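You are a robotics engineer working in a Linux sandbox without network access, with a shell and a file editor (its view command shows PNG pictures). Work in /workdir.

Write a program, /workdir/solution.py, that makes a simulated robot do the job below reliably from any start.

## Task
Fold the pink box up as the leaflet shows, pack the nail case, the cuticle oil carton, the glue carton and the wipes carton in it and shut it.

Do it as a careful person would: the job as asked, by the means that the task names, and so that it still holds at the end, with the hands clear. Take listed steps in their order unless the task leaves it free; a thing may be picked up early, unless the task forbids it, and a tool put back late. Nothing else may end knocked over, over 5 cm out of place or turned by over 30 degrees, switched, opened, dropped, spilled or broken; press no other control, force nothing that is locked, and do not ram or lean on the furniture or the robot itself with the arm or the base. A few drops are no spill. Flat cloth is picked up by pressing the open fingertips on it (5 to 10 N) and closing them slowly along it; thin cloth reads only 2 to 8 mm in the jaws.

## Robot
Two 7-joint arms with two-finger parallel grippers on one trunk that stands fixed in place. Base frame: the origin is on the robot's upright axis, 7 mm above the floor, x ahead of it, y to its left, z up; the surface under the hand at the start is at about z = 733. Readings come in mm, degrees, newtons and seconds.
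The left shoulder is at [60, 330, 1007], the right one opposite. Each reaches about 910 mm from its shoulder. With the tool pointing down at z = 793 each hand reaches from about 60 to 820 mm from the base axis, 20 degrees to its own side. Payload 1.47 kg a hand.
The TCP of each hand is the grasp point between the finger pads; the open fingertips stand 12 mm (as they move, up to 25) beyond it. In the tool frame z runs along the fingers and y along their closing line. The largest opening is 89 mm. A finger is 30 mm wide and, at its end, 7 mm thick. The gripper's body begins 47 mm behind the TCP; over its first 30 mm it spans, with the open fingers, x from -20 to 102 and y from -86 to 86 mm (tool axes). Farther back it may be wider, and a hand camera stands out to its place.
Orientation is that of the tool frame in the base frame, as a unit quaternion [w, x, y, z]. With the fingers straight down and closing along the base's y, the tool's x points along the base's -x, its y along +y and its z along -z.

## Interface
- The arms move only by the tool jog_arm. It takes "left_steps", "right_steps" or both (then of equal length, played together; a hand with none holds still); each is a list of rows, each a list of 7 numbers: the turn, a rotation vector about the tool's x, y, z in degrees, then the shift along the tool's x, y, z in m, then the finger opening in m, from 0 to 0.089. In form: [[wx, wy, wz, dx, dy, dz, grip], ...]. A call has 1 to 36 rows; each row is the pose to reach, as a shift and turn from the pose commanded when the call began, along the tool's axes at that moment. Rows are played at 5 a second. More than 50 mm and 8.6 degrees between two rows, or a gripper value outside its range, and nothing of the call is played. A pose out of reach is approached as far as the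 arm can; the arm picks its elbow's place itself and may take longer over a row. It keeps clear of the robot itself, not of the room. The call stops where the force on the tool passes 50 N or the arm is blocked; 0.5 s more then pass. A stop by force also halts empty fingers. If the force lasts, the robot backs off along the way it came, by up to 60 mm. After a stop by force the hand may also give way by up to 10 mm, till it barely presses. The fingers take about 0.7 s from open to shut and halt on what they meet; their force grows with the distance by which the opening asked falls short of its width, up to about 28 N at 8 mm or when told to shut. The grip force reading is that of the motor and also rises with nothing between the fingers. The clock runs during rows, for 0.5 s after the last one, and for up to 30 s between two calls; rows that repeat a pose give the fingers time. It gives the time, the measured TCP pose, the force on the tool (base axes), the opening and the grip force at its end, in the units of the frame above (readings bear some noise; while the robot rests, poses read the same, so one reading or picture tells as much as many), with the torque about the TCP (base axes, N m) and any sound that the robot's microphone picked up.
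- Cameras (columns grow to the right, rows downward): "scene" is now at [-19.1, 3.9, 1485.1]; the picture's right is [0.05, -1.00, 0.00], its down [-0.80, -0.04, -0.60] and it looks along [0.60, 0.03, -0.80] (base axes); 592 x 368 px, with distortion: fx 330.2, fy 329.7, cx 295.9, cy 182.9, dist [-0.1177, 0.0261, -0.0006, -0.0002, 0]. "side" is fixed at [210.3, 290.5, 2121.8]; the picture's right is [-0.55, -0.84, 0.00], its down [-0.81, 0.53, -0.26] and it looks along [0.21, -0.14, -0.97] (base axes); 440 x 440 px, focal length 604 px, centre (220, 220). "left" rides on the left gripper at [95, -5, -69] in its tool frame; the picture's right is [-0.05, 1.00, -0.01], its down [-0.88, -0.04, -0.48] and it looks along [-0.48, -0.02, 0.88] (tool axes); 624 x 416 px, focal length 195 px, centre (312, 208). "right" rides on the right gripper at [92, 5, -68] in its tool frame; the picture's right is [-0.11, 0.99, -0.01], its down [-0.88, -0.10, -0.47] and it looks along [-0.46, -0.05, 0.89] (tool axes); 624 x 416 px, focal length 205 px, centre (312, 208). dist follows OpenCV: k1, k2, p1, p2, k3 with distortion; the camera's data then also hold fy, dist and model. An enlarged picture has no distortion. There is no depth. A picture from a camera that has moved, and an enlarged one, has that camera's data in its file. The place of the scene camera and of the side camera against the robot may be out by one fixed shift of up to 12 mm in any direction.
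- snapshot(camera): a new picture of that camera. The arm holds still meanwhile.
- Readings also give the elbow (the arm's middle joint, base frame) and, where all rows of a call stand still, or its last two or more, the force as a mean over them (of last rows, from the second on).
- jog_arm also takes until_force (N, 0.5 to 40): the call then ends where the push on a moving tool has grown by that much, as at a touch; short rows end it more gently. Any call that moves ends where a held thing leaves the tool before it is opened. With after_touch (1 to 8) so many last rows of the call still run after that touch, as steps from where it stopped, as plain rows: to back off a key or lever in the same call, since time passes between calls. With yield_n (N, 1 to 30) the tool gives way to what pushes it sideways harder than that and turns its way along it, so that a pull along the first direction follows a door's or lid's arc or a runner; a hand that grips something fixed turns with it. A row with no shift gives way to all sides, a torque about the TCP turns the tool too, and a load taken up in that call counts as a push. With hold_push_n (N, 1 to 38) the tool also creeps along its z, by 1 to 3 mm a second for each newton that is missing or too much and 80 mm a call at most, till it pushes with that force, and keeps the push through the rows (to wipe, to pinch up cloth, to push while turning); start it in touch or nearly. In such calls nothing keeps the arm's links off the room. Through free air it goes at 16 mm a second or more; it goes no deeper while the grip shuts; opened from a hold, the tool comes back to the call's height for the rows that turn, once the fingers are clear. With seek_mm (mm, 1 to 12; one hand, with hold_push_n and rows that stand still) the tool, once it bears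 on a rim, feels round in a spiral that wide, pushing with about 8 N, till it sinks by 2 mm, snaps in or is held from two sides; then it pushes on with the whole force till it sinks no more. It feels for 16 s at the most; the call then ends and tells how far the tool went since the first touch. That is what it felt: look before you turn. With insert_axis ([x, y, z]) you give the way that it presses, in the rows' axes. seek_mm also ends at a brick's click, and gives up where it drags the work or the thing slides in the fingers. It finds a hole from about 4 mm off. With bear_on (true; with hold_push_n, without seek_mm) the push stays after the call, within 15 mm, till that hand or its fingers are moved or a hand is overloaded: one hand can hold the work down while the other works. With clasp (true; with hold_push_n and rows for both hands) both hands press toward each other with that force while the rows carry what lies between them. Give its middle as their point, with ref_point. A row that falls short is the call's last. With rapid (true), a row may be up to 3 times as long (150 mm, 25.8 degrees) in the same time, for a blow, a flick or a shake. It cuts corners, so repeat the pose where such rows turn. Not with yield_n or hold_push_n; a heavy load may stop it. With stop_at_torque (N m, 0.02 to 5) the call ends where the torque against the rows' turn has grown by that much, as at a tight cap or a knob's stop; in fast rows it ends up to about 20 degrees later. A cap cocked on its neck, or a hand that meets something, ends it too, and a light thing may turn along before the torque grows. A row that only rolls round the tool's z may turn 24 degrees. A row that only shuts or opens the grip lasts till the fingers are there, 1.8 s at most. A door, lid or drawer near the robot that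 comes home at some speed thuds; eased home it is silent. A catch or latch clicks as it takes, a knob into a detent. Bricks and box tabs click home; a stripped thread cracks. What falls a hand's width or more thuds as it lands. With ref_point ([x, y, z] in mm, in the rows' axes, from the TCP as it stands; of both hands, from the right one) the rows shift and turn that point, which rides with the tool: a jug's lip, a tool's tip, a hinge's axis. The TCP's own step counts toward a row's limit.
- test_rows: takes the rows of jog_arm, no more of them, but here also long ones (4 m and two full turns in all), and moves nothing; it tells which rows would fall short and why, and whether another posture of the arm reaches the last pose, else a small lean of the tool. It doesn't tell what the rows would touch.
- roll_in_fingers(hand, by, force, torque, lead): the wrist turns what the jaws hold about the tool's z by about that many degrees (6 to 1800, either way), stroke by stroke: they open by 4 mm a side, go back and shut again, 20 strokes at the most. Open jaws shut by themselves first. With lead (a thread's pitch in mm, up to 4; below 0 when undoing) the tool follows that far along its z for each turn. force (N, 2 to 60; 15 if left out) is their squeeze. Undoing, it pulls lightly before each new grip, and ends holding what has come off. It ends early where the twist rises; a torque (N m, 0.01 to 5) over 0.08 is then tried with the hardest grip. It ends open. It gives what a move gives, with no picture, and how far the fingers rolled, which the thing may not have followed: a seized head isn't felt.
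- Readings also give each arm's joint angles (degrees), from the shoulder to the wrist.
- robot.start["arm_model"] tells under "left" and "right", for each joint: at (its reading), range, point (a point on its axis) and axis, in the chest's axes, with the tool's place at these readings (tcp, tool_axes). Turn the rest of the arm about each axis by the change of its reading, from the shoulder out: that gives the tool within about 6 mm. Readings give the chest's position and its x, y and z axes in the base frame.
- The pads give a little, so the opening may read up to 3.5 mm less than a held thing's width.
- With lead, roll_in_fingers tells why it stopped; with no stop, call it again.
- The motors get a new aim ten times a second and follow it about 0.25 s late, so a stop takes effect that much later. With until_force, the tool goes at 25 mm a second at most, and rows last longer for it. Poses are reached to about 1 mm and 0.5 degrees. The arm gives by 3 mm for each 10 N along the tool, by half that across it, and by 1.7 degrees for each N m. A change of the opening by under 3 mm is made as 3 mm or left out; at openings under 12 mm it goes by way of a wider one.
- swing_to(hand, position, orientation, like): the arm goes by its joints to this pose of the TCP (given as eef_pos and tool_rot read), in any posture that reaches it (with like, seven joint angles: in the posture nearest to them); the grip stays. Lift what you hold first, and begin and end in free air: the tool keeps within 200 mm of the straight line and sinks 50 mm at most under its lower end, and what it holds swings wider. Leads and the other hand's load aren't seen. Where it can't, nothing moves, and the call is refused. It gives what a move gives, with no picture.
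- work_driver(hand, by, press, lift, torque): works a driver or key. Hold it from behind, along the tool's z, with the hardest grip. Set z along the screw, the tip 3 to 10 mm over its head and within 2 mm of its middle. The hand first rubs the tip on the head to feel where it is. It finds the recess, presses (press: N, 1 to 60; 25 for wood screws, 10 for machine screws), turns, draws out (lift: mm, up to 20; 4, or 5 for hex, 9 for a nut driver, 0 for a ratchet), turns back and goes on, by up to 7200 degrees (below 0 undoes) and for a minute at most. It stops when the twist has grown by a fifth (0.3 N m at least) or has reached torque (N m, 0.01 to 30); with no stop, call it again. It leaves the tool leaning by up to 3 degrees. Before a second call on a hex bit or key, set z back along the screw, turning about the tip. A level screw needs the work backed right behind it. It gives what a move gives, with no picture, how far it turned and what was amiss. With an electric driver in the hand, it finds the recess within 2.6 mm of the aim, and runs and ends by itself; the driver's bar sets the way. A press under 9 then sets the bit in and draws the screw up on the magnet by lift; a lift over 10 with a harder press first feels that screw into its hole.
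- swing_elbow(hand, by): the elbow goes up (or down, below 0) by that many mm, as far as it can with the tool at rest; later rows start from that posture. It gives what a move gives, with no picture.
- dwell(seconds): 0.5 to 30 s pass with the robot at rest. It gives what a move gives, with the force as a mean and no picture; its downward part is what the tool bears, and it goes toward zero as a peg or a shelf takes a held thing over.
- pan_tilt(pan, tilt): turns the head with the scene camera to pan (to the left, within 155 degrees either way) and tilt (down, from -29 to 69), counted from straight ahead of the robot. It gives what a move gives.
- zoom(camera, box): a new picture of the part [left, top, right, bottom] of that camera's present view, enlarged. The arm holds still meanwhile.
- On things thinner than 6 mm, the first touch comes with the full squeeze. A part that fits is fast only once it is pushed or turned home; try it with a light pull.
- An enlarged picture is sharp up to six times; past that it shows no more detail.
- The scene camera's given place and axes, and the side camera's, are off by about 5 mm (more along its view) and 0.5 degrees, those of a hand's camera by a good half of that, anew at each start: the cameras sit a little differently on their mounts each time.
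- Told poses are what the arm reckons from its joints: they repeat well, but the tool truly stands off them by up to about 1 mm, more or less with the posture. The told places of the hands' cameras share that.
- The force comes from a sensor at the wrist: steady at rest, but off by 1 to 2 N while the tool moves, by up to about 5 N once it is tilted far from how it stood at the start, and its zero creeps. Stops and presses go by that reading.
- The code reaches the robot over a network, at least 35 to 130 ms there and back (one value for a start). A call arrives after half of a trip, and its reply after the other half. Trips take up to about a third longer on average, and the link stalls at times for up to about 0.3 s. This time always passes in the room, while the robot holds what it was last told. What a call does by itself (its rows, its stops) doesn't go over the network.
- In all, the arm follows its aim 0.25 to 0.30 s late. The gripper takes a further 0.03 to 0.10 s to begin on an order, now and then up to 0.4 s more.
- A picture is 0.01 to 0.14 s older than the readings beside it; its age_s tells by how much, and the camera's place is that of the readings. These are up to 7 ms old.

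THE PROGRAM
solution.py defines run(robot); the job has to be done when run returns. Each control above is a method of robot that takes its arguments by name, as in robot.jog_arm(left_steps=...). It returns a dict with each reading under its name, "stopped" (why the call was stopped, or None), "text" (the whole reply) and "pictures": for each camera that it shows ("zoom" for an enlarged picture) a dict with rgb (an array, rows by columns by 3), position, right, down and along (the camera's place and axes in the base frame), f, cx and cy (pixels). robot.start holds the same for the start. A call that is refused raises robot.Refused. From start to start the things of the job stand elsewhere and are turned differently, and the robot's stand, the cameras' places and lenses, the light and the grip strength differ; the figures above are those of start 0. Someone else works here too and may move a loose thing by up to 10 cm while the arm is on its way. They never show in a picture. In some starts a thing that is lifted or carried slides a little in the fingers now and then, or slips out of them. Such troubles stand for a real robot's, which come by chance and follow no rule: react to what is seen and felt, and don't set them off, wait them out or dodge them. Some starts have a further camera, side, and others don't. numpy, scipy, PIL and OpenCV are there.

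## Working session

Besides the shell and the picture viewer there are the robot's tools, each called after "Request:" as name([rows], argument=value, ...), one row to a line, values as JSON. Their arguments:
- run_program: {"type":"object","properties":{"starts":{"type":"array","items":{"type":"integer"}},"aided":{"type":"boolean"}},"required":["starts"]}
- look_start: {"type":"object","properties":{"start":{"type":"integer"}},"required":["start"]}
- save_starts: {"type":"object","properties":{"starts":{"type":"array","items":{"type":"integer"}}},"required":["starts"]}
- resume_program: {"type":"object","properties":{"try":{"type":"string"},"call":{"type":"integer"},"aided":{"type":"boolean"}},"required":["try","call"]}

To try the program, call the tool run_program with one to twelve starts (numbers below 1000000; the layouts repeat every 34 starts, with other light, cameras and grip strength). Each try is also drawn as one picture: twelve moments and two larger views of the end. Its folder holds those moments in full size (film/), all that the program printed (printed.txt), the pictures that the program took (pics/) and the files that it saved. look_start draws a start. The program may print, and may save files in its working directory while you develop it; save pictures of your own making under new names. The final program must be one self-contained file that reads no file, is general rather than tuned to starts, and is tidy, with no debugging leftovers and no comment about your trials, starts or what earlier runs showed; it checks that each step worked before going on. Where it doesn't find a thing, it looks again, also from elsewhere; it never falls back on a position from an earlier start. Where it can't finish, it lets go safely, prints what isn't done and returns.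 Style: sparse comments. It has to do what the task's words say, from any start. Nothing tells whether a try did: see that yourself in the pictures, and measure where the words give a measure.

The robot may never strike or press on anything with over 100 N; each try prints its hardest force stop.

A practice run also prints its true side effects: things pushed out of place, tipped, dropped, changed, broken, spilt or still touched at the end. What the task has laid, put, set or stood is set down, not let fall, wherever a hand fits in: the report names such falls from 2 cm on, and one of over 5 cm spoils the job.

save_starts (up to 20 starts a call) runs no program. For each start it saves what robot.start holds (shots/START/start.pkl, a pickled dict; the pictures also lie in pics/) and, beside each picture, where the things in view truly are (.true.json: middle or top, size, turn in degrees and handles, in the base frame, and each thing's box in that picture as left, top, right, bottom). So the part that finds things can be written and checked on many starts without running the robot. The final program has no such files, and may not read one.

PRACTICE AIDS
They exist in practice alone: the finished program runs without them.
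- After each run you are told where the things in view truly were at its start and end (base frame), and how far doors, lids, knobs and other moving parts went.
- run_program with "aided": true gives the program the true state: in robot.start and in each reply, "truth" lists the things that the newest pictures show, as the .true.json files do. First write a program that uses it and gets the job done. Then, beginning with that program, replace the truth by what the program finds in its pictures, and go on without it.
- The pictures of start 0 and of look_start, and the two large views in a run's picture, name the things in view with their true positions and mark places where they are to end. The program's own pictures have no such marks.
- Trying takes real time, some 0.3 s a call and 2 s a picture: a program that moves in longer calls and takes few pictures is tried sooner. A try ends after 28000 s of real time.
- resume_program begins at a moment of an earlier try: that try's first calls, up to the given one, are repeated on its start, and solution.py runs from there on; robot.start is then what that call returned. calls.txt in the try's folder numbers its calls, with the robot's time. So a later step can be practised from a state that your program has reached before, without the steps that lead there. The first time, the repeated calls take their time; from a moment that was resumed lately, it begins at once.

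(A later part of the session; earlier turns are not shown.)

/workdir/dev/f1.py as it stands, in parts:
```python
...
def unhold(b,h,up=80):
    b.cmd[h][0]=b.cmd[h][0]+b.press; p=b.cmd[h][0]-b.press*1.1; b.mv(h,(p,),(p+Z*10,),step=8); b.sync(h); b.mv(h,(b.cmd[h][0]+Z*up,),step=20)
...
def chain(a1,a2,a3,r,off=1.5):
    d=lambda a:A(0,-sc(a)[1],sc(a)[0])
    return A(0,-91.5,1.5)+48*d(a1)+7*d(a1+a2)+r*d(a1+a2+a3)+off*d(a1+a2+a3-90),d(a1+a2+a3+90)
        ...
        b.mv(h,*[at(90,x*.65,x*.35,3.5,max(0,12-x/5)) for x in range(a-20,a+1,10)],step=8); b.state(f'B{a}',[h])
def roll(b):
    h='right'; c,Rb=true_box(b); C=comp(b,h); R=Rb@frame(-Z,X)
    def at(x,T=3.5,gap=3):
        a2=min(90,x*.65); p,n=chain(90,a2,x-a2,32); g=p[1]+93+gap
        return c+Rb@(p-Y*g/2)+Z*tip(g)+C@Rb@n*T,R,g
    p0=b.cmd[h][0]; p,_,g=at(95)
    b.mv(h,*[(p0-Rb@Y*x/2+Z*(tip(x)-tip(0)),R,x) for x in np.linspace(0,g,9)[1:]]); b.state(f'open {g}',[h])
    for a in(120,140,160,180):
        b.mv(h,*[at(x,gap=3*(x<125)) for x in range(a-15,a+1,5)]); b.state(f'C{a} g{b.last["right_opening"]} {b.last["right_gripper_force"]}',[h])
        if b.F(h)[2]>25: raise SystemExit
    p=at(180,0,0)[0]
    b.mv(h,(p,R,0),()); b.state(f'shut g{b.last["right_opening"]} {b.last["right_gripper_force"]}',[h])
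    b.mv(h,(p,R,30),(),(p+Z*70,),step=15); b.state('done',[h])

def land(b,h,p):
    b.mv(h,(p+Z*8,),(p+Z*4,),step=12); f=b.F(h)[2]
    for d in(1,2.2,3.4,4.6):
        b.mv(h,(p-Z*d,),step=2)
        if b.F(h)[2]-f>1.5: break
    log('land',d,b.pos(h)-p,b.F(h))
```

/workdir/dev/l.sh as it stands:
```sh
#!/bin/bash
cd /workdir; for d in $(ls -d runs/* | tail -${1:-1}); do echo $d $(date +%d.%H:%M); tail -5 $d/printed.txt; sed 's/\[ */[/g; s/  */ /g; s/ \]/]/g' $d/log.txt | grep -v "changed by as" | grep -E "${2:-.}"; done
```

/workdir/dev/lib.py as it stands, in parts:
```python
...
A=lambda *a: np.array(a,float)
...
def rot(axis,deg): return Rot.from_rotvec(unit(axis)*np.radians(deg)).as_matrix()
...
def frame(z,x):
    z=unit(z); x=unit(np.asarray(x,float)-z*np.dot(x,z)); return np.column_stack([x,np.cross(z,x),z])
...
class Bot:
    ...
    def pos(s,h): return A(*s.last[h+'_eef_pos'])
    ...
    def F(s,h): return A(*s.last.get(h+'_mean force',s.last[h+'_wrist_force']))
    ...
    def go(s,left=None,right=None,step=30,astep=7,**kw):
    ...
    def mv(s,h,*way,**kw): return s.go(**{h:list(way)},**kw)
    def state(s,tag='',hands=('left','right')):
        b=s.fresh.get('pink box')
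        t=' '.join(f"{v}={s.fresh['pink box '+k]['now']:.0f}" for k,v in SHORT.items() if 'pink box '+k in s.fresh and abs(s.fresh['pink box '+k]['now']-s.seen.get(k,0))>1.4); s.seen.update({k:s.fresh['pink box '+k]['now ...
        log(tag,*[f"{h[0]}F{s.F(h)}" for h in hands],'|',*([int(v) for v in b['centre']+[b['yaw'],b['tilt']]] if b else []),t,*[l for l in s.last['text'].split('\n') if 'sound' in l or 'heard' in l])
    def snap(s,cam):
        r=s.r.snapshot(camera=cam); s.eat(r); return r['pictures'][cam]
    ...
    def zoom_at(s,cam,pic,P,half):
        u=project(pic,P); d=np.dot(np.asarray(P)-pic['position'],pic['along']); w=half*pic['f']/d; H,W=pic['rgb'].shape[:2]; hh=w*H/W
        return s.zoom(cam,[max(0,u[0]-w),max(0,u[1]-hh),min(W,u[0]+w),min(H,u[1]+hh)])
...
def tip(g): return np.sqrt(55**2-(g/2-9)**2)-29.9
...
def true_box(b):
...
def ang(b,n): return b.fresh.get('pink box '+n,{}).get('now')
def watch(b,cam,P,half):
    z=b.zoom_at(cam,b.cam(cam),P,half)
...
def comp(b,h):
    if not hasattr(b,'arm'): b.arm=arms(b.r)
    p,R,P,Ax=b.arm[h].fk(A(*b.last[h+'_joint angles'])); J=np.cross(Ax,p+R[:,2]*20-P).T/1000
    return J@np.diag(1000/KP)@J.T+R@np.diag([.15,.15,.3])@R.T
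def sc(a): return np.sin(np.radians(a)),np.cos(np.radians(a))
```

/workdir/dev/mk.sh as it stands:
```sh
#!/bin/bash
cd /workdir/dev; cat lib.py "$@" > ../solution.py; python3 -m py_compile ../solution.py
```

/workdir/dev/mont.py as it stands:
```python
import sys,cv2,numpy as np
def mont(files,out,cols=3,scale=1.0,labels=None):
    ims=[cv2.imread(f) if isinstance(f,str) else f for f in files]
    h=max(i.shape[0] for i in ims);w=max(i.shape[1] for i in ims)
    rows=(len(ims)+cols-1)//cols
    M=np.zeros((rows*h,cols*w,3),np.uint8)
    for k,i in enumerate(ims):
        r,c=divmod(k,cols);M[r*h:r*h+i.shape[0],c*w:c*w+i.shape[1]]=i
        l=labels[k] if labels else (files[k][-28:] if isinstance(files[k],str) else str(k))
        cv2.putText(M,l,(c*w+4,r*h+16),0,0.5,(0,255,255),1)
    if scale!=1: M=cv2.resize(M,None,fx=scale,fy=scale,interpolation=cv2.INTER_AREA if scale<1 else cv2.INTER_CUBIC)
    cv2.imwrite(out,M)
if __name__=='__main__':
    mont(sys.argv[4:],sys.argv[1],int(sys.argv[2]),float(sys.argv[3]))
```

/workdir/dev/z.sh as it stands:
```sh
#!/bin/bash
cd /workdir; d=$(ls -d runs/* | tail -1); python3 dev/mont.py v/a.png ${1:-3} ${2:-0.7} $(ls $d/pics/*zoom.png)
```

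Request:
resume_program(try="runs/032_start16", call=110, aided=true)

```text
start 16: the program ran to its end; ended at 250 s after 13 calls; force stops 0; side effects: order box is still touched; order box inner is still touched; order box roll is still touched; picture: runs/033_start16/film.png
truly, at the start (base frame, mm): pink box middle [533.0, 101.0, 735.0], turned 6.0 degrees; nail case middle [695.0, -300.0, 747.0], turned -162.0 degrees; pink box inside top [533.0, 103.0, 736.0], turned 6.0 degrees; cuticle oil carton middle [753.0, -262.0, 750.0], turned 113.0 degrees; glue carton middle [776.0, -208.0, 747.0], turned -66.0 degrees; wipes carton middle [824.0, -190.0, 746.0], turned -39.0 degrees; pink box left back ear middle [412.0, 205.0, 735.0], turned to 0.0 degrees (shut 90.0, open 0.0); pink box left side middle [423.0, 90.0, 735.0], turned to 0.0 degrees (shut 90.0, open 0.0); pink box back wall middle [522.0, 216.0, 735.0], turned to -0.0 degrees (shut 90.0, open 0.0); pink box left lid wing middle [410.0, 319.0, 735.0], turned to 0.0 degrees (shut 90.0, open 0.0); pink box left front ear middle [435.0, -27.0, 735.0], turned to -0.0 degrees (shut 90.0, open 0.0); pink box lid middle [511.0, 326.0, 735.0], turned to 0.0 degrees (shut 90.0, open 0.0); pink box front wall middle [545.0, -14.0, 735.0], turned to -0.0 degrees (shut 90.0, open 0.0); pink box right back ear middle [632.0, 227.0, 735.0], turned to 0.0 degrees (shut 90.0, open 0.0); pink box right side middle [644.0, 112.0, 735.0], turned to 0.0 degrees (shut 90.0, open 0.0); pink box wall top middle [548.0, -41.0, 735.0], turned to -0.0 degrees (shut 90.0, open 0.0)
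truly, at the end (base frame, mm): pink box middle [536.0, 102.0, 735.0], turned 5.0 degrees; nail case middle [695.0, -300.0, 747.0], turned -162.0 degrees; pink box inside top [535.0, 103.0, 736.0], turned 5.0 degrees; cuticle oil carton middle [753.0, -262.0, 750.0], turned 113.0 degrees; glue carton middle [776.0, -208.0, 747.0], turned -66.0 degrees; wipes carton middle [824.0, -190.0, 746.0], turned -39.0 degrees; pink box wall top middle [544.0, 12.0, 783.0], turned to 96.4 degrees (shut 90.0, open 0.0); pink box inner wall middle [542.0, 30.0, 764.0], turned to 46.8 degrees (shut 90.0, open 0.0); pink box front wall middle [544.0, 10.0, 759.0], turned to 88.2 degrees (shut 90.0, open 0.0); pink box right front ear middle [601.0, 19.0, 759.0], turned to 89.5 degrees (shut 90.0, open 0.0); pink box left front ear middle [487.0, 8.0, 759.0], turned to 89.5 degrees (shut 90.0, open 0.0); pink box back wall middle [525.0, 217.0, 735.0], turned to 0.0 degrees (shut 90.0, open 0.0); pink box left back ear middle [467.0, 190.0, 759.0], turned to 76.3 degrees (shut 90.0, open 0.0); pink box right back ear middle [587.0, 201.0, 759.0], turned to 76.0 degrees (shut 90.0, open 0.0); pink box left side middle [449.0, 94.0, 759.0], turned to 90.0 degrees (shut 90.0, open 0.0); pink box right side middle [622.0, 109.0, 759.0], turned to 90.0 degrees (shut 90.0, open 0.0)
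truly, parts that move: pink box left back ear turns from 90 (shut) to 0 (open) degrees: 0 at the start, -22.7 to 140.8 on the way, 76.3 at the end; pink box left side turns from 90 (shut) to 0 (open) degrees: 0 at the start, 0 to 90 on the way, 90 at the end; pink box back wall turns from 90 (shut) to 0 (open) degrees: -0 at the start, -0 to -0 on the way, 0 at the end; pink box left lid wing turns from 90 (shut) to 0 (open) degrees: 0 at the start, 0 to 0 on the way, 0 at the end; pink box left front ear turns from 90 (shut) to 0 (open) degrees: -0 at the start, -22.7 to 132.6 on the way, 89.5 at the end; pink box lid turns from 90 (shut) to 0 (open) degrees: 0 at the start, 0 to 0 on the way, -0 at the end; pink box front wall turns from 90 (shut) to 0 (open) degrees: -0 at the start, -0.1 to 92.9 on the way, 88.2 at the end; pink box right back ear turns from 90 (shut) to 0 (open) degrees: 0 at the start, -28.3 to 140.4 on the way, 76 at the end
```

```bash
cd /workdir && dev/l.sh; dev/z.sh 3 0.85
```

```text
runs/033_start16 04.13:51
start lF[-2.3 2.2 32.7] rF[0.9 9.7 10.3] | 535 102 735 5 0 LS=90 RS=90 LB=76 RB=76 LF=90 RF=90 FW=88 WT=96 IW=49
{'name': 'pink box inner wall', 'centre': [542.0, 30.0, 763.0], 'handles': [[541.0, 39.0, 751.0]], 'moves': 'turns', 'axis': [-1.0, -0.09, 0.0], 'pivot': [543.0, 16.0, 782.0], 'now': 49.4, 'shut_open': [90.0, 0.0]}
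 stopped: row 1 (right hand): the held thing left the tool; the comma
g28.8 15.2 rF[-0.9 1.8 2.9] | 535 102 735 5 0 WT=93 IW=44
g28.8 14.3 rF[0.8 2.3 1.6] | 535 102 735 5 0 
g28.8 15.0 rF[0.9 2.2 1.9] | 535 102 735 5 0 
time_s: 246.3
left_eef_pos: [530.8, 153.4, 758.5]
left_tool_rot: [0.216, 0.975, 0.047, 0.019]
left_wrist_force: [-2.0, 2.0, 32.9]
left_mean force: [-2.03, 1.95, 32.75]
left_still pressing with: 33
left_ft_torque: [-0.2, 0.3, -0.07]
left_opening: 0.0
left_gripper_force: 16.8
left_joint angles: [-7.5,
g28.8 14.1 rF[0.9 1.4 2.9] | 535 102 735 5 0 WT=96
g28.8 14.9 rF[-1. 1.5 3.7] | 535 102 735 5 0 IW=47
 stopped: row 2 (right hand): the held thing left the tool; the comma
g28.8 14.8 rF[-0.6 2.1 1.3] | 536 102 735 5 0 
g28.8 14.9 rF[-0.5 2.5 3.8] | 536 102 735 5 0 
```

View /workdir/v/a.png

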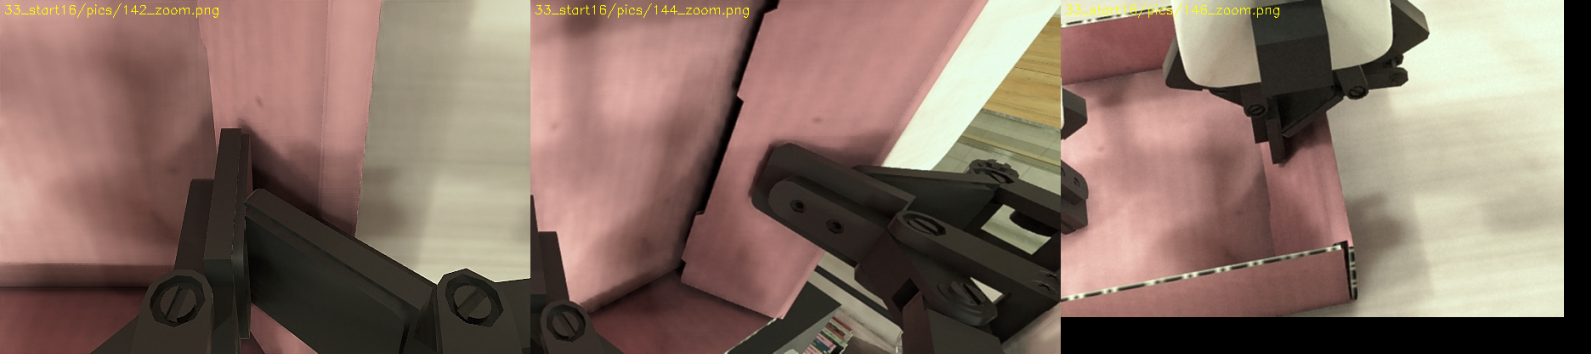

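```bash
cd /workdir
python3 - <<'E'
s=open('dev/f1.py').read()
a=s.index('def roll'); z=s.index('def land')
s=s[:a]+'''def roll(b):
    h='right'; c,Rb=true_box(b); C=comp(b,h)
    def pose(O,t,g,f=A(0,0,0)):
        sn,cs=sc(t); R=Rb@frame(A(0,sn,-cs),X)
        return c+Rb@(O+A(0,cs,sn)*g/2)-R[:,2]*tip(g)+C@Rb@f,R,g
    def at(x):
        a2=min(90,x*.7); I,n=chain(90,a2,x-a2,33); O=A(0,-93,min(38,I[2])); d=I-O
        return pose(O,np.degrees(np.arctan2(d[2],d[1])),np.linalg.norm(d),A(0,2,4*n[2]*(x>75)))
    b.mv(h,pose(A(0,-150,100),35,89)); b.mv(h,pose(A(0,-150,25),35,89),pose(A(0,-120,28),35,89),pose(A(0,-93,38),35,89,Y*2),step=10); b.state('upright',[h])
    b.mv(h,at(50),()); b.state('50',[h])
    for a in(80,100,120,140,160,180):
        b.mv(h,*[at(x) for x in range(a-(25 if a==80 else 15),a+1,5)]); b.state(f'C{a} g{b.last["right_opening"]} {b.last["right_gripper_force"]}',[h])
        if b.F(h)[2]>30: raise SystemExit
    p,R,_=at(180)
    b.mv(h,(p,R,0),()); b.state(f'shut g{b.last["right_opening"]} {b.last["right_gripper_force"]}',[h])
    b.mv(h,(p,R,40),(),(p+Z*70,),step=15); b.state('done',[h])

'''+s[z:]
open('dev/f1.py','w').write(s)
E
cat > dev/e4.py <<'E'
def run(robot):
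    b=Bot(robot); c,Rb=true_box(b); W=lambda *p:c+Rb@A(*p); h='right'; b.press=comp(b,'left')@A(0,0,-33)
    b.state('start'); roll(b)
    unhold(b,'left',90); b.mv('left',(W(0,200,200),)); b.mv('right',(W(0,-260,150),)); b.zoom_at('scene',b.snap('scene'),c,180)
E
dev/mk.sh f1.py e4.py
```

```text
(no output)
```

Request:
resume_program(try="runs/032_start16", call=112, aided=true)

```text
start 16: the program ran to its end; ended at 264 s after 17 calls; force stops 0; side effects: none; picture: runs/034_start16/film.png
truly, at the start (base frame, mm): pink box middle [533.0, 101.0, 735.0], turned 6.0 degrees; nail case middle [695.0, -300.0, 747.0], turned -162.0 degrees; pink box inside top [533.0, 103.0, 736.0], turned 6.0 degrees; cuticle oil carton middle [753.0, -262.0, 750.0], turned 113.0 degrees; glue carton middle [776.0, -208.0, 747.0], turned -66.0 degrees; wipes carton middle [824.0, -190.0, 746.0], turned -39.0 degrees; pink box left back ear middle [412.0, 205.0, 735.0], turned to 0.0 degrees (shut 90.0, open 0.0); pink box left side middle [423.0, 90.0, 735.0], turned to 0.0 degrees (shut 90.0, open 0.0); pink box back wall middle [522.0, 216.0, 735.0], turned to -0.0 degrees (shut 90.0, open 0.0); pink box left lid wing middle [410.0, 319.0, 735.0], turned to 0.0 degrees (shut 90.0, open 0.0); pink box left front ear middle [435.0, -27.0, 735.0], turned to -0.0 degrees (shut 90.0, open 0.0); pink box lid middle [511.0, 326.0, 735.0], turned to 0.0 degrees (shut 90.0, open 0.0); pink box front wall middle [545.0, -14.0, 735.0], turned to -0.0 degrees (shut 90.0, open 0.0); pink box right back ear middle [632.0, 227.0, 735.0], turned to 0.0 degrees (shut 90.0, open 0.0); pink box right side middle [644.0, 112.0, 735.0], turned to 0.0 degrees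 (shut 90.0, open 0.0); pink box wall top middle [548.0, -41.0, 735.0], turned to -0.0 degrees (shut 90.0, open 0.0)
truly, at the end (base frame, mm): pink box middle [536.0, 103.0, 735.0], turned 6.0 degrees; nail case middle [695.0, -300.0, 747.0], turned -162.0 degrees; pink box inside top [536.0, 104.0, 737.0], turned 6.0 degrees; cuticle oil carton middle [753.0, -262.0, 750.0], turned 113.0 degrees; glue carton middle [776.0, -208.0, 747.0], turned -66.0 degrees; wipes carton middle [824.0, -190.0, 746.0], turned -39.0 degrees; pink box wall top middle [548.0, -18.0, 776.0], turned to 56.0 degrees (shut 90.0, open 0.0); pink box inner wall middle [546.0, 1.0, 794.0], turned to 32.4 degrees (shut 90.0, open 0.0); pink box lid middle [514.0, 328.0, 735.0], turned to -0.0 degrees (shut 90.0, open 0.0); pink box front wall middle [546.0, -4.0, 754.0], turned to 51.0 degrees (shut 90.0, open 0.0); pink box left back ear middle [467.0, 191.0, 759.0], turned to 76.3 degrees (shut 90.0, open 0.0); pink box right back ear middle [587.0, 203.0, 759.0], turned to 75.9 degrees (shut 90.0, open 0.0); pink box back wall middle [525.0, 218.0, 735.0], turned to -0.0 degrees (shut 90.0, open 0.0); pink box left front ear middle [488.0, 8.0, 759.0], turned to 87.0 degrees (shut 90.0, open 0.0); pink box right front ear middle [602.0, 19.0, 759.0], turned to 87.2 degrees (shut 90.0, open 0.0); pink box left lid wing middle [414.0, 321.0, 735.0], turned to 0.0 degrees (shut 90.0, open 0.0)
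truly, parts that move: pink box left back ear turns from 90 (shut) to 0 (open) degrees: 0 at the start, 0 to 76.3 on the way, 76.3 at the end; pink box left side turns from 90 (shut) to 0 (open) degrees: 0 at the start, 0 to 90 on the way, 89.6 at the end; pink box back wall turns from 90 (shut) to 0 (open) degrees: -0 at the start, -0 to -0 on the way, -0 at the end; pink box left lid wing turns from 90 (shut) to 0 (open) degrees: 0 at the start, 0 to 0 on the way, 0 at the end; pink box left front ear turns from 90 (shut) to 0 (open) degrees: -0 at the start, -0 to 87 on the way, 87 at the end; pink box lid turns from 90 (shut) to 0 (open) degrees: 0 at the start, 0 to 0 on the way, -0 at the end; pink box front wall turns from 90 (shut) to 0 (open) degrees: -0 at the start, -0 to 90.5 on the way, 51 at the end; pink box right back ear turns from 90 (shut) to 0 (open) degrees: 0 at the start, 0 to 76 on the way, 75.9 at the end
```

```bash
cd /workdir && dev/l.sh; dev/z.sh 1 1.1
```

```text
runs/034_start16 04.13:53
start lF[-2.6 2.3 33.1] rF[0. 0. 0.4] | 535 102 735 5 0 LS=90 RS=90 LB=76 RB=76 RF=87 FW=51 WT=54 IW=26
upright rF[0.1 -2.6 -1.3] | 535 102 735 5 0 RF=90 FW=89
50 rF[1.3 -1.4 1.] | 536 103 735 6 0 
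C80 g45.1 0.4 rF[0.3 -1.3 1.7] | 536 103 735 6 0 WT=57
C100 g41.2 0.5 rF[-0.6 -1.7 1.7] | 536 103 735 6 0 WT=71 IW=32
C120 g37.6 1.3 rF[0. -1.8 3.1] | 536 103 735 6 0 WT=83 IW=36
C140 g30.9 2.5 rF[-1. -2.6 5.1] | 536 103 735 6 0 WT=92 IW=45
C160 g21.2 4.4 rF[-1.1 -2.8 7.2] | 536 103 735 6 0 WT=98 IW=58
C180 g19.5 19.4 rF[-0.8 0.6 8.2] | 536 103 735 6 0 IW=62
shut g19.5 19.4 rF[-0.7 0.6 8.1] | 536 103 735 6 0 
done rF[0. 0. 0.2] | 536 103 735 6 0 RF=87 FW=51 WT=56 IW=32
```

```bash
cd /workdir && cat > dev/e4.py <<'E'
def run(robot):
    b=Bot(robot); c,Rb=true_box(b); W=lambda *p:c+Rb@A(*p); h='right'
    b.state('start'); watch(b,'right',W(0,-80,20),70); watch(b,'left',W(20,-75,20),70)
    for i in range(4):
        b.mv(h,(b.cmd[h][0]+Z*2,None,0),()); b.state(f'g{b.last["right_opening"]} {b.last["right_gripper_force"]}',[h])
    watch(b,'left',W(20,-75,20),70)
E
dev/mk.sh f1.py e4.py; tail -9 runs/034_start16/calls.txt | tr '\n' ';'
```

```text
121 253.1 s jog_arm;122 254.0 s jog_arm;123 256.8 s jog_arm;124 258.4 s jog_arm;125 260.0 s jog_arm;126 261.8 s jog_arm;127 263.7 s jog_arm;128 263.7 s snapshot;129 263.8 s zoom;
```

Request:
resume_program(try="runs/034_start16", call=122, aided=true)

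```text
start 16: the program ran to its end; ended at 258 s after 9 calls; force stops 0; side effects: order box is still touched; order box front is still touched; order box inner is still touched; picture: runs/035_start16/film.png
truly, at the start (base frame, mm): pink box middle [533.0, 101.0, 735.0], turned 6.0 degrees; nail case middle [695.0, -300.0, 747.0], turned -162.0 degrees; pink box inside top [533.0, 103.0, 736.0], turned 6.0 degrees; cuticle oil carton middle [753.0, -262.0, 750.0], turned 113.0 degrees; glue carton middle [776.0, -208.0, 747.0], turned -66.0 degrees; wipes carton middle [824.0, -190.0, 746.0], turned -39.0 degrees; pink box left back ear middle [412.0, 205.0, 735.0], turned to 0.0 degrees (shut 90.0, open 0.0); pink box left side middle [423.0, 90.0, 735.0], turned to 0.0 degrees (shut 90.0, open 0.0); pink box back wall middle [522.0, 216.0, 735.0], turned to -0.0 degrees (shut 90.0, open 0.0); pink box left lid wing middle [410.0, 319.0, 735.0], turned to 0.0 degrees (shut 90.0, open 0.0); pink box left front ear middle [435.0, -27.0, 735.0], turned to -0.0 degrees (shut 90.0, open 0.0); pink box lid middle [511.0, 326.0, 735.0], turned to 0.0 degrees (shut 90.0, open 0.0); pink box front wall middle [545.0, -14.0, 735.0], turned to -0.0 degrees (shut 90.0, open 0.0); pink box right back ear middle [632.0, 227.0, 735.0], turned to 0.0 degrees (shut 90.0, open 0.0); pink box right side middle [644.0, 112.0, 735.0], turned to 0.0 degrees (shut 90.0, open 0.0); pink box wall top middle [548.0, -41.0, 735.0], turned to -0.0 degrees (shut 90.0, open 0.0)
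truly, at the end (base frame, mm): pink box middle [536.0, 102.0, 735.0], turned 5.0 degrees; nail case middle [695.0, -300.0, 747.0], turned -162.0 degrees; pink box inside top [536.0, 104.0, 736.0], turned 5.0 degrees; cuticle oil carton middle [753.0, -262.0, 750.0], turned 113.0 degrees; glue carton middle [776.0, -208.0, 747.0], turned -66.0 degrees; wipes carton middle [824.0, -190.0, 746.0], turned -39.0 degrees; pink box wall top middle [544.0, 13.0, 783.0], turned to 95.4 degrees (shut 90.0, open 0.0); pink box inner wall middle [543.0, 25.0, 760.0], turned to 64.1 degrees (shut 90.0, open 0.0); pink box front wall middle [544.0, 10.0, 759.0], turned to 88.7 degrees (shut 90.0, open 0.0); pink box right front ear middle [601.0, 19.0, 759.0], turned to 89.5 degrees (shut 90.0, open 0.0); pink box back wall middle [525.0, 217.0, 735.0], turned to 0.0 degrees (shut 90.0, open 0.0); pink box left back ear middle [467.0, 191.0, 759.0], turned to 76.3 degrees (shut 90.0, open 0.0); pink box right back ear middle [587.0, 202.0, 759.0], turned to 75.9 degrees (shut 90.0, open 0.0); pink box left side middle [450.0, 94.0, 759.0], turned to 90.0 degrees (shut 90.0, open 0.0); pink box right side middle [622.0, 110.0, 759.0], turned to 90.0 degrees (shut 90.0, open 0.0); pink box lid middle [515.0, 327.0, 735.0], turned to -0.0 degrees (shut 90.0, open 0.0)
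truly, parts that move: pink box left back ear turns from 90 (shut) to 0 (open) degrees: 0 at the start, 0 to 76.3 on the way, 76.3 at the end; pink box left side turns from 90 (shut) to 0 (open) degrees: 0 at the start, 0 to 90 on the way, 90 at the end; pink box back wall turns from 90 (shut) to 0 (open) degrees: -0 at the start, -0 to -0 on the way, 0 at the end; pink box left lid wing turns from 90 (shut) to 0 (open) degrees: 0 at the start, 0 to 0 on the way, 0 at the end; pink box left front ear turns from 90 (shut) to 0 (open) degrees: -0 at the start, -0 to -0 on the way, -0 at the end; pink box lid turns from 90 (shut) to 0 (open) degrees: 0 at the start, 0 to 0 on the way, -0 at the end; pink box front wall turns from 90 (shut) to 0 (open) degrees: -0 at the start, -0 to 90.5 on the way, 88.7 at the end; pink box right back ear turns from 90 (shut) to 0 (open) degrees: 0 at the start, 0 to 76 on the way, 75.9 at the end
```

```bash
cd /workdir && dev/l.sh; dev/z.sh 3 0.85
```

```text
runs/035_start16 04.13:54
start lF[-1.2 2.9 32.3] rF[-0.7 0.6 8.1] | 536 103 735 6 0 LS=90 RS=90 LB=76 RB=76 RF=90 FW=89 WT=96 IW=63
g19.5 19.5 rF[1.1 1.7 4.7] | 536 103 735 6 0 
g19.5 20.2 rF[2.4 2.6 1.2] | 536 103 735 6 0 
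g19.5 19.2 rF[3.7 3.6 0.3] | 536 102 735 5 0 
g19.1 18.7 rF[3.8 4. 0.3] | 536 102 735 5 0 
```

View /workdir/v/a.png

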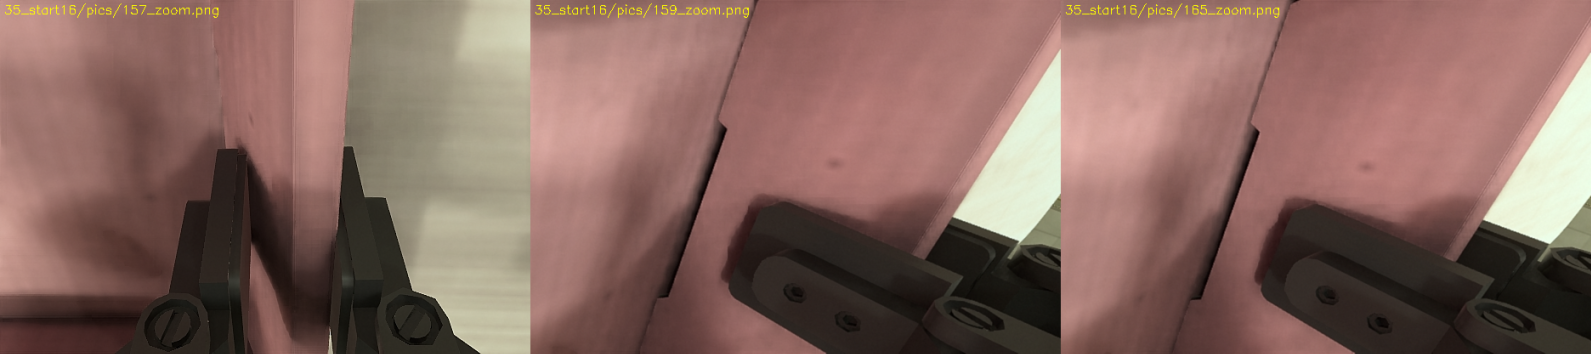

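```bash
cd /workdir && cat > dev/e4.py <<'E'
def run(robot):
    b=Bot(robot); c,Rb=true_box(b); W=lambda *p:c+Rb@A(*p); h='right'; b.press=comp(b,'left')@A(0,0,-33)
    b.state('start'); O=W(0,-93,18); p,R,_=b.cmd[h]; p=p+Z*2
    for a in range(4,25,4):
        Q=rot(Rb@X,a); b.mv(h,(O+Q@(p-O),Q@R,0),()); b.state(f'{a} g{b.last["right_opening"]} {b.last["right_gripper_force"]}',[h])
    watch(b,'left',W(20,-75,20),70)
    for a in(16,8,0):
        Q=rot(Rb@X,a); b.mv(h,(O+Q@(p-O)-Rb@Y*4,Q@R,0),()); b.state(f'{a} g{b.last["right_opening"]} {b.last["right_gripper_force"]}',[h])
    b.mv(h,(None,None,40),(),(p+Z*70,),step=15); b.state('done',[h]); watch(b,'left',W(20,-75,20),90)
E
dev/mk.sh f1.py e4.py
```

```text
(no output)
```

Request:
resume_program(try="runs/034_start16", call=122, aided=true)

```text
start 16: the program ran to its end; ended at 267 s after 13 calls; force stops 0; side effects: order box is still touched; picture: runs/036_start16/film.png
truly, at the start (base frame, mm): pink box middle [533.0, 101.0, 735.0], turned 6.0 degrees; nail case middle [695.0, -300.0, 747.0], turned -162.0 degrees; pink box inside top [533.0, 103.0, 736.0], turned 6.0 degrees; cuticle oil carton middle [753.0, -262.0, 750.0], turned 113.0 degrees; glue carton middle [776.0, -208.0, 747.0], turned -66.0 degrees; wipes carton middle [824.0, -190.0, 746.0], turned -39.0 degrees; pink box left back ear middle [412.0, 205.0, 735.0], turned to 0.0 degrees (shut 90.0, open 0.0); pink box left side middle [423.0, 90.0, 735.0], turned to 0.0 degrees (shut 90.0, open 0.0); pink box back wall middle [522.0, 216.0, 735.0], turned to -0.0 degrees (shut 90.0, open 0.0); pink box left lid wing middle [410.0, 319.0, 735.0], turned to 0.0 degrees (shut 90.0, open 0.0); pink box left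 front ear middle [435.0, -27.0, 735.0], turned to -0.0 degrees (shut 90.0, open 0.0); pink box lid middle [511.0, 326.0, 735.0], turned to 0.0 degrees (shut 90.0, open 0.0); pink box front wall middle [545.0, -14.0, 735.0], turned to -0.0 degrees (shut 90.0, open 0.0); pink box right back ear middle [632.0, 227.0, 735.0], turned to 0.0 degrees (shut 90.0, open 0.0); pink box right side middle [644.0, 112.0, 735.0], turned to 0.0 degrees (shut 90.0, open 0.0); pink box wall top middle [548.0, -41.0, 735.0], turned to -0.0 degrees (shut 90.0, open 0.0)
truly, at the end (base frame, mm): pink box middle [536.0, 102.0, 735.0], turned 5.0 degrees; nail case middle [695.0, -300.0, 747.0], turned -162.0 degrees; pink box inside top [536.0, 104.0, 736.0], turned 5.0 degrees; cuticle oil carton middle [753.0, -262.0, 750.0], turned 113.0 degrees; glue carton middle [776.0, -208.0, 747.0], turned -66.0 degrees; wipes carton middle [824.0, -190.0, 746.0], turned -39.0 degrees; pink box inner wall middle [546.0, 2.0, 793.0], turned to 36.8 degrees (shut 90.0, open 0.0); pink box back wall middle [525.0, 217.0, 735.0], turned to 0.0 degrees (shut 90.0, open 0.0); pink box left back ear middle [467.0, 191.0, 759.0], turned to 76.3 degrees (shut 90.0, open 0.0); pink box right back ear middle [587.0, 202.0, 759.0], turned to 75.9 degrees (shut 90.0, open 0.0); pink box wall top middle [548.0, -18.0, 776.0], turned to 56.1 degrees (shut 90.0, open 0.0); pink box front wall middle [546.0, -4.0, 754.0], turned to 51.1 degrees (shut 90.0, open 0.0); pink box left side middle [450.0, 94.0, 759.0], turned to 89.6 degrees (shut 90.0, open 0.0); pink box right side middle [622.0, 110.0, 759.0], turned to 89.9 degrees (shut 90.0, open 0.0); pink box left front ear middle [488.0, 7.0, 759.0],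 turned to 87.0 degrees (shut 90.0, open 0.0); pink box right front ear middle [602.0, 18.0, 759.0], turned to 87.2 degrees (shut 90.0, open 0.0)
truly, parts that move: pink box left back ear turns from 90 (shut) to 0 (open) degrees: 0 at the start, 0 to 76.3 on the way, 76.3 at the end; pink box left side turns from 90 (shut) to 0 (open) degrees: 0 at the start, 0 to 90 on the way, 89.6 at the end; pink box back wall turns from 90 (shut) to 0 (open) degrees: -0 at the start, -0 to -0 on the way, 0 at the end; pink box left lid wing turns from 90 (shut) to 0 (open) degrees: 0 at the start, 0 to 0 on the way, 0 at the end; pink box left front ear turns from 90 (shut) to 0 (open) degrees: -0 at the start, -0 to 87 on the way, 87 at the end; pink box lid turns from 90 (shut) to 0 (open) degrees: 0 at the start, 0 to 0 on the way, -0 at the end; pink box front wall turns from 90 (shut) to 0 (open) degrees: -0 at the start, -0 to 88.7 on the way, 51.1 at the end; pink box right back ear turns from 90 (shut) to 0 (open) degrees: 0 at the start, 0 to 75.9 on the way, 75.9 at the end
```

```bash
cd /workdir && dev/l.sh; dev/z.sh 3 0.85
```

```text
runs/036_start16 04.13:56
start lF[-1.2 2.9 32.3] rF[-0.7 0.6 8.1] | 536 103 735 6 0 LS=90 RS=90 LB=76 RB=76 RF=90 FW=89 WT=96 IW=63
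4 g19.1 18.5 rF[1.5 2.7 4.2] | 536 103 735 6 0 
8 g18.9 18.0 rF[1.8 4. 3.9] | 536 103 735 6 0 
12 g18.5 16.9 rF[0. 3.6 4.9] | 536 103 735 6 0 
16 g18.5 16.1 rF[1. 5.1 4.1] | 536 103 735 6 0 IW=64
20 g18.1 16.5 rF[1.2 5.5 3.6] | 536 103 735 6 0 WT=95
24 g18.9 17.5 rF[1.5 6.9 3.6] | 536 102 735 6 0 
16 g17.6 15.4 rF[2.6 8.5 3.6] | 536 102 735 5 0 
8 g17.2 14.2 rF[-1.5 4.7 9.1] | 536 102 735 5 0 
0 g17.2 14.7 rF[-5.6 0.7 14.3] | 536 102 735 5 0 
done rF[0.1 -0.1 0.3] | 536 102 735 5 0 RF=87 FW=51 WT=56 IW=37
```

```bash
cd /workdir && cat > dev/e4.py <<'E'
def run(robot):
    b=Bot(robot); c,Rb=true_box(b); W=lambda *p:c+Rb@A(*p); h='right'; b.press=comp(b,'left')@A(0,0,-33)
    O=W(0,-93,18); p,R,_=b.cmd[h]; Q=rot(Rb@X,20); b.mv(h,(O+Q@(p-O),Q@R,0),astep=3); b.state('tilt')
    unhold(b,'left',5); b.state('unheld')
    Rl=Rb@frame(A(0,-0.9,-1),X); e=Rl@A(0,4.2*np.sign(Rl[2,1]),tip(0))
    b.mv('left',(W(-42,-20,14)-e,Rl),(W(-42,-62,11.5)-e,),step=12); C=comp(b,'left'); Cr=comp(b,'right'); pr=b.cmd[h][0]
    for f in range(0,41,5):
        b.go(left=[(W(-42,-69-f*.1,11.5)-e+C@Rb@Y*-f,),()],right=[(pr+Cr@Rb@Y*f,),()],step=3); b.state(f'{f} {Rb.T@(b.pos("left")+e-c)} g{b.last["right_opening"]} {b.last["right_gripper_force"]}')
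        if ang(b,'inner wall')+ang(b,'wall top')>176: break
    watch(b,'left',W(20,-75,20),70)
    b.go(left=[(W(-42,-20,20)-e,)],right=[(pr,)],step=5); b.state('off')
    b.mv(h,(None,None,40),(),(p+Z*70,),step=15); b.state('done',[h]); watch(b,'left',W(20,-75,20),90)
E
dev/mk.sh f1.py e4.py
```

```text
(no output)
```

Request:
resume_program(try="runs/034_start16", call=122, aided=true)

```text
start 16: the program ran to its end; ended at 279 s after 18 calls; force stops 0; side effects: the hand isn't clear of order box; picture: runs/037_start16/film.png
truly, at the start (base frame, mm): pink box middle [533.0, 101.0, 735.0], turned 6.0 degrees; nail case middle [695.0, -300.0, 747.0], turned -162.0 degrees; pink box inside top [533.0, 103.0, 736.0], turned 6.0 degrees; cuticle oil carton middle [753.0, -262.0, 750.0], turned 113.0 degrees; glue carton middle [776.0, -208.0, 747.0], turned -66.0 degrees; wipes carton middle [824.0, -190.0, 746.0], turned -39.0 degrees; pink box left back ear middle [412.0, 205.0, 735.0], turned to 0.0 degrees (shut 90.0, open 0.0); pink box left side middle [423.0, 90.0, 735.0], turned to 0.0 degrees (shut 90.0, open 0.0); pink box back wall middle [522.0, 216.0, 735.0], turned to -0.0 degrees (shut 90.0, open 0.0); pink box left lid wing middle [410.0, 319.0, 735.0], turned to 0.0 degrees (shut 90.0, open 0.0); pink box left front ear middle [435.0, -27.0, 735.0], turned to -0.0 degrees (shut 90.0, open 0.0); pink box lid middle [511.0, 326.0, 735.0], turned to 0.0 degrees (shut 90.0, open 0.0); pink box front wall middle [545.0, -14.0, 735.0], turned to -0.0 degrees (shut 90.0, open 0.0); pink box right back ear middle [632.0, 227.0, 735.0], turned to 0.0 degrees (shut 90.0, open 0.0); pink box right side middle [644.0,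 112.0, 735.0], turned to 0.0 degrees (shut 90.0, open 0.0); pink box wall top middle [548.0, -41.0, 735.0], turned to -0.0 degrees (shut 90.0, open 0.0)
truly, at the end (base frame, mm): pink box middle [534.0, 107.0, 735.0], turned 5.0 degrees; nail case middle [695.0, -300.0, 747.0], turned -162.0 degrees; pink box inside top [534.0, 108.0, 737.0], turned 5.0 degrees; cuticle oil carton middle [753.0, -262.0, 750.0], turned 113.0 degrees; glue carton middle [776.0, -208.0, 747.0], turned -66.0 degrees; wipes carton middle [824.0, -190.0, 746.0], turned -39.0 degrees; pink box left side middle [448.0, 100.0, 759.0], turned to 89.9 degrees (shut 90.0, open 0.0); pink box wall top middle [541.0, 18.0, 784.0], turned to 80.6 degrees (shut 90.0, open 0.0); pink box inner wall middle [541.0, 22.0, 760.0], turned to 98.5 degrees (shut 90.0, open 0.0); pink box front wall middle [541.0, 15.0, 759.0], turned to 89.5 degrees (shut 90.0, open 0.0); pink box right front ear middle [598.0, 23.0, 759.0], turned to 89.6 degrees (shut 90.0, open 0.0); pink box left back ear middle [463.0, 203.0, 759.0], turned to 60.3 degrees (shut 90.0, open 0.0); pink box right side middle [620.0, 114.0, 759.0], turned to 90.0 degrees (shut 90.0, open 0.0); pink box back wall middle [525.0, 222.0, 735.0], turned to 0.0 degrees (shut 90.0, open 0.0); pink box right back ear middle [587.0, 206.0, 759.0], turned to 75.8 degrees (shut 90.0, open 0.0); pink box lid middle [516.0, 332.0, 735.0], turned to -0.0 degrees (shut 90.0, open 0.0)
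truly, parts that move: pink box left back ear turns from 90 (shut) to 0 (open) degrees: 0 at the start, 0 to 76.3 on the way, 60.3 at the end; pink box left side turns from 90 (shut) to 0 (open) degrees: 0 at the start, 0 to 90 on the way, 89.9 at the end; pink box back wall turns from 90 (shut) to 0 (open) degrees: -0 at the start, -3.9 to -0 on the way, 0 at the end; pink box left lid wing turns from 90 (shut) to 0 (open) degrees: 0 at the start, 0 to 0 on the way, 0 at the end; pink box left front ear turns from 90 (shut) to 0 (open) degrees: -0 at the start, -0 to -0 on the way, -0 at the end; pink box lid turns from 90 (shut) to 0 (open) degrees: 0 at the start, -3.2 to 0.1 on the way, -0 at the end; pink box front wall turns from 90 (shut) to 0 (open) degrees: -0 at the start, -0 to 89.9 on the way, 89.5 at the end; pink box right back ear turns from 90 (shut) to 0 (open) degrees: 0 at the start, 0 to 75.9 on the way, 75.8 at the end
```

```bash
cd /workdir && dev/l.sh; dev/z.sh 3 0.85
```

```text
runs/037_start16 04.13:57
tilt lF[-1.1 2.8 32.] rF[-0.2 5. 5.6] | 536 103 735 6 0 LS=90 RS=90 LB=76 RB=76 RF=90 FW=89 WT=95 IW=64
unheld lF[0.3 0. -0.3] rF[-1. 1.8 5.9] | 537 101 735 5 0 
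0 [-41.1 -68.4 11.7] g18.9 17.5 lF[0.3 0. 0.1] rF[-0.9 1. 6.9] | 538 101 735 5 0 
5 [-41.8 -70.6 11.5] g18.9 17.5 lF[0.2 3. 0.1] rF[0.1 -2.3 5.5] | 538 101 735 5 0 
10 [-41.9 -71.1 11.5] g18.9 17.6 lF[-0.2 7. -0.3] rF[0.7 -5.8 6.] | 538 101 735 5 0 
15 [-41.9 -72.1 11.3] g18.9 17.6 lF[-1.1 11. 0.6] rF[0.9 -11.5 7.3] | 538 101 735 5 0 
20 [-42. -72.8 11.5] g18.9 17.5 lF[-0.6 14.7 -0.5] rF[0.8 -15.3 6.9] | 537 100 735 6 0 WT=94 IW=66
25 [-42.3 -74.7 11.7] g18.1 16.0 lF[-1.4 16.5 0.7] rF[1.5 -19. 7.5] | 536 101 735 6 0 WT=88 IW=75
30 [-42.4 -76.8 11.8] g18.9 16.9 lF[-2.2 19.6 1.6] rF[3.1 -20.2 6.1] | 534 102 735 7 0 WT=82 IW=84
35 [-43.3 -78.3 12.] g19.1 18.5 lF[-2. 22. 1.9] rF[2.8 -22.9 6.8] | 532 103 735 9 0 WT=77 IW=92
40 [-45.1 -82.6 12.8] g19.1 17.4 lF[-3.2 21.5 2.] rF[3.1 -22.4 6.2] | 521 108 746 14 7 WT=71 IW=109 BW=-3 LID=-2
off lF[0.7 -7.8 8.1] rF[-1.5 8.3 2.3] | 534 110 755 5 13 LB=58 WT=80 IW=99
done rF[0. -0.1 0.2] | 534 107 735 5 0 LB=60 BW=0 LID=-0 heard: click, click
```

```bash
cd /workdir
python3 - <<'E'
s=open('dev/f1.py').read()
a=s.index('def roll'); z=s.index('def land')
s=s[:a]+'''def roll(b):
    h='right'; c,Rb=true_box(b); C=comp(b,h)
    def pose(O,t,g,f=A(0,0,0)):
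        sn,cs=sc(t); R=Rb@frame(A(0,sn,-cs),X)
        return c+Rb@(O+A(0,cs,sn)*g/2)-R[:,2]*tip(g)+C@Rb@f,R,g
    def at(x):
        a2=min(92,x*.7); I,n=chain(90,a2,x-a2,np.interp(x,[125,152],[37,47])); O=A(0,-93,min(38,I[2])); d=I-O
        return pose(O,np.degrees(np.arctan2(d[2],d[1])),np.linalg.norm(d),A(0,2,-4*(x>75)))
    b.mv(h,pose(A(0,-150,100),35,89)); b.mv(h,pose(A(0,-150,25),35,89),pose(A(0,-120,28),35,89),pose(A(0,-93,38),35,89,Y*2),step=10); b.state('upright',[h])
    b.mv(h,at(50),(),*[at(x) for x in range(56,153,6)]); st=lambda t:b.state(f'{t} z{b.pos(h)[2]-c[2]-tip(b.last["right_opening"]):.1f} g{b.last["right_opening"]} {b.last["right_gripper_force"]}',[h]); st('C')
    for f in(0,4,8,12,16,20,20):
        g=b.last['right_opening']; p,R,_=pose(A(0,-93,6.5),0,max(10,g-6),-Y*f)
        b.mv(h,(p,R,0),(),step=3); st(f)
        if b.last['right_opening']<11.5: break
    p,R,_=pose(A(0,-93,7),0,10); b.mv(h,(p,R,0),step=3); st('back')
    b.mv(h,(p,R,30),(),(p+Z*55,),step=15); b.state('done',[h]); c,Rb=true_box(b)
    p=pose(A(0,-84,51),0,0)[0]; b.mv(h,(p+Z*10,R,0),(),(p,),(p-C@Z*15,),(),step=4); st('top'); b.mv(h,(p,),(p+Z*50,),step=10); st('off')

'''+s[z:]
open('dev/f1.py','w').write(s)
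E
cat > dev/e4.py <<'E'
def run(robot):
    b=Bot(robot); c,Rb=true_box(b); W=lambda *p:c+Rb@A(*p); h='right'; b.press=comp(b,'left')@A(0,0,-33)
    b.state('start'); roll(b)
    unhold(b,'left',90); b.mv('left',(W(0,200,200),)); b.mv('right',(W(0,-200,150),)); b.zoom_at('scene',b.snap('scene'),c,180)
E
dev/mk.sh f1.py e4.py
```

```text
(no output)
```

Request:
resume_program(try="runs/032_start16", call=112, aided=true)

```text
start 16: the program ran to its end; ended at 266 s after 16 calls; force stops 0; side effects: none; picture: runs/038_start16/film.png
truly, at the start (base frame, mm): pink box middle [533.0, 101.0, 735.0], turned 6.0 degrees; nail case middle [695.0, -300.0, 747.0], turned -162.0 degrees; pink box inside top [533.0, 103.0, 736.0], turned 6.0 degrees; cuticle oil carton middle [753.0, -262.0, 750.0], turned 113.0 degrees; glue carton middle [776.0, -208.0, 747.0], turned -66.0 degrees; wipes carton middle [824.0, -190.0, 746.0], turned -39.0 degrees; pink box left back ear middle [412.0, 205.0, 735.0], turned to 0.0 degrees (shut 90.0, open 0.0); pink box left side middle [423.0, 90.0, 735.0], turned to 0.0 degrees (shut 90.0, open 0.0); pink box back wall middle [522.0, 216.0, 735.0], turned to -0.0 degrees (shut 90.0, open 0.0); pink box left lid wing middle [410.0, 319.0, 735.0], turned to 0.0 degrees (shut 90.0, open 0.0); pink box left front ear middle [435.0, -27.0, 735.0], turned to -0.0 degrees (shut 90.0, open 0.0); pink box lid middle [511.0, 326.0, 735.0], turned to 0.0 degrees (shut 90.0, open 0.0); pink box front wall middle [545.0, -14.0, 735.0], turned to -0.0 degrees (shut 90.0, open 0.0); pink box right back ear middle [632.0, 227.0, 735.0], turned to 0.0 degrees (shut 90.0, open 0.0); pink box right side middle [644.0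, 112.0, 735.0], turned to 0.0 degrees (shut 90.0, open 0.0); pink box wall top middle [548.0, -41.0, 735.0], turned to -0.0 degrees (shut 90.0, open 0.0)
truly, at the end (base frame, mm): pink box middle [536.0, 103.0, 735.0], turned 6.0 degrees; nail case middle [695.0, -300.0, 747.0], turned -162.0 degrees; pink box inside top [536.0, 105.0, 737.0], turned 6.0 degrees; cuticle oil carton middle [753.0, -262.0, 750.0], turned 113.0 degrees; glue carton middle [776.0, -208.0, 747.0], turned -66.0 degrees; wipes carton middle [824.0, -190.0, 746.0], turned -39.0 degrees; pink box wall top middle [545.0, 15.0, 783.0], turned to 83.9 degrees (shut 90.0, open 0.0); pink box front wall middle [545.0, 12.0, 759.0], turned to 89.4 degrees (shut 90.0, open 0.0); pink box inner wall middle [545.0, 19.0, 760.0], turned to 95.2 degrees (shut 90.0, open 0.0); pink box left front ear middle [488.0, 9.0, 759.0], turned to 89.6 degrees (shut 90.0, open 0.0); pink box right front ear middle [602.0, 21.0, 759.0], turned to 89.6 degrees (shut 90.0, open 0.0); pink box lid middle [514.0, 328.0, 735.0], turned to 0.0 degrees (shut 90.0, open 0.0); pink box right back ear middle [587.0, 203.0, 759.0], turned to 75.9 degrees (shut 90.0, open 0.0); pink box left back ear middle [467.0, 191.0, 759.0], turned to 76.2 degrees (shut 90.0, open 0.0); pink box back wall middle [525.0, 218.0, 735.0], turned to -0.0 degrees (shut 90.0, open 0.0); pink box right lid wing middle [614.0, 341.0, 735.0], turned to 0.0 degrees (shut 90.0, open 0.0)
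truly, parts that move: pink box left back ear turns from 90 (shut) to 0 (open) degrees: 0 at the start, 0 to 76.3 on the way, 76.2 at the end; pink box left side turns from 90 (shut) to 0 (open) degrees: 0 at the start, 0 to 90 on the way, 90 at the end; pink box back wall turns from 90 (shut) to 0 (open) degrees: -0 at the start, -0 to -0 on the way, -0 at the end; pink box left lid wing turns from 90 (shut) to 0 (open) degrees: 0 at the start, 0 to 0 on the way, 0 at the end; pink box left front ear turns from 90 (shut) to 0 (open) degrees: -0 at the start, -0 to 89.6 on the way, 89.6 at the end; pink box lid turns from 90 (shut) to 0 (open) degrees: 0 at the start, 0 to 0 on the way, 0 at the end; pink box front wall turns from 90 (shut) to 0 (open) degrees: -0 at the start, -0 to 90.4 on the way, 89.4 at the end; pink box right back ear turns from 90 (shut) to 0 (open) degrees: 0 at the start, 0 to 76 on the way, 75.9 at the end
```

```bash
cd /workdir && dev/l.sh; dev/z.sh 1 1.1; tail -3 runs/038*/calls.txt
```

```text
runs/038_start16 04.13:59
start lF[-2.6 2.3 33.1] rF[0. 0. 0.4] | 535 102 735 5 0 LS=90 RS=90 LB=76 RB=76 RF=87 FW=51 WT=54 IW=26
upright rF[0.1 -2.6 -1.3] | 535 102 735 5 0 RF=90 FW=89
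C z9.8 g31.5 2.7 rF[2.2 -1.1 3.7] | 536 104 735 6 0 WT=97 IW=53
0 z9.1 g23.1 21.0 rF[-1.2 -4. 5.] | 536 104 735 6 0 WT=90 IW=71
4 z9.2 g18.5 15.9 rF[0. 2.2 3.3] | 536 104 735 6 0 WT=78 IW=90
8 z9.1 g9.7 19.4 rF[-0.4 3.3 4.3] | 536 103 735 6 0 WT=71 IW=109
back z9.1 g9.7 19.3 rF[1.6 -0.1 3.] | 536 103 735 6 0 
done rF[-0.3 -0.1 0.1] | 536 103 735 6 0 WT=78 IW=101
top z51.6 g0.0 17.0 rF[-0.2 -0.2 15.] | 536 103 735 6 0 WT=84 IW=95 heard: click, click
off z100.8 g0.0 16.3 rF[-0.2 -0.3 0.1] | 536 103 735 6 0 
126 266.2 s jog_arm
127 266.2 s snapshot
128 266.3 s zoom
```

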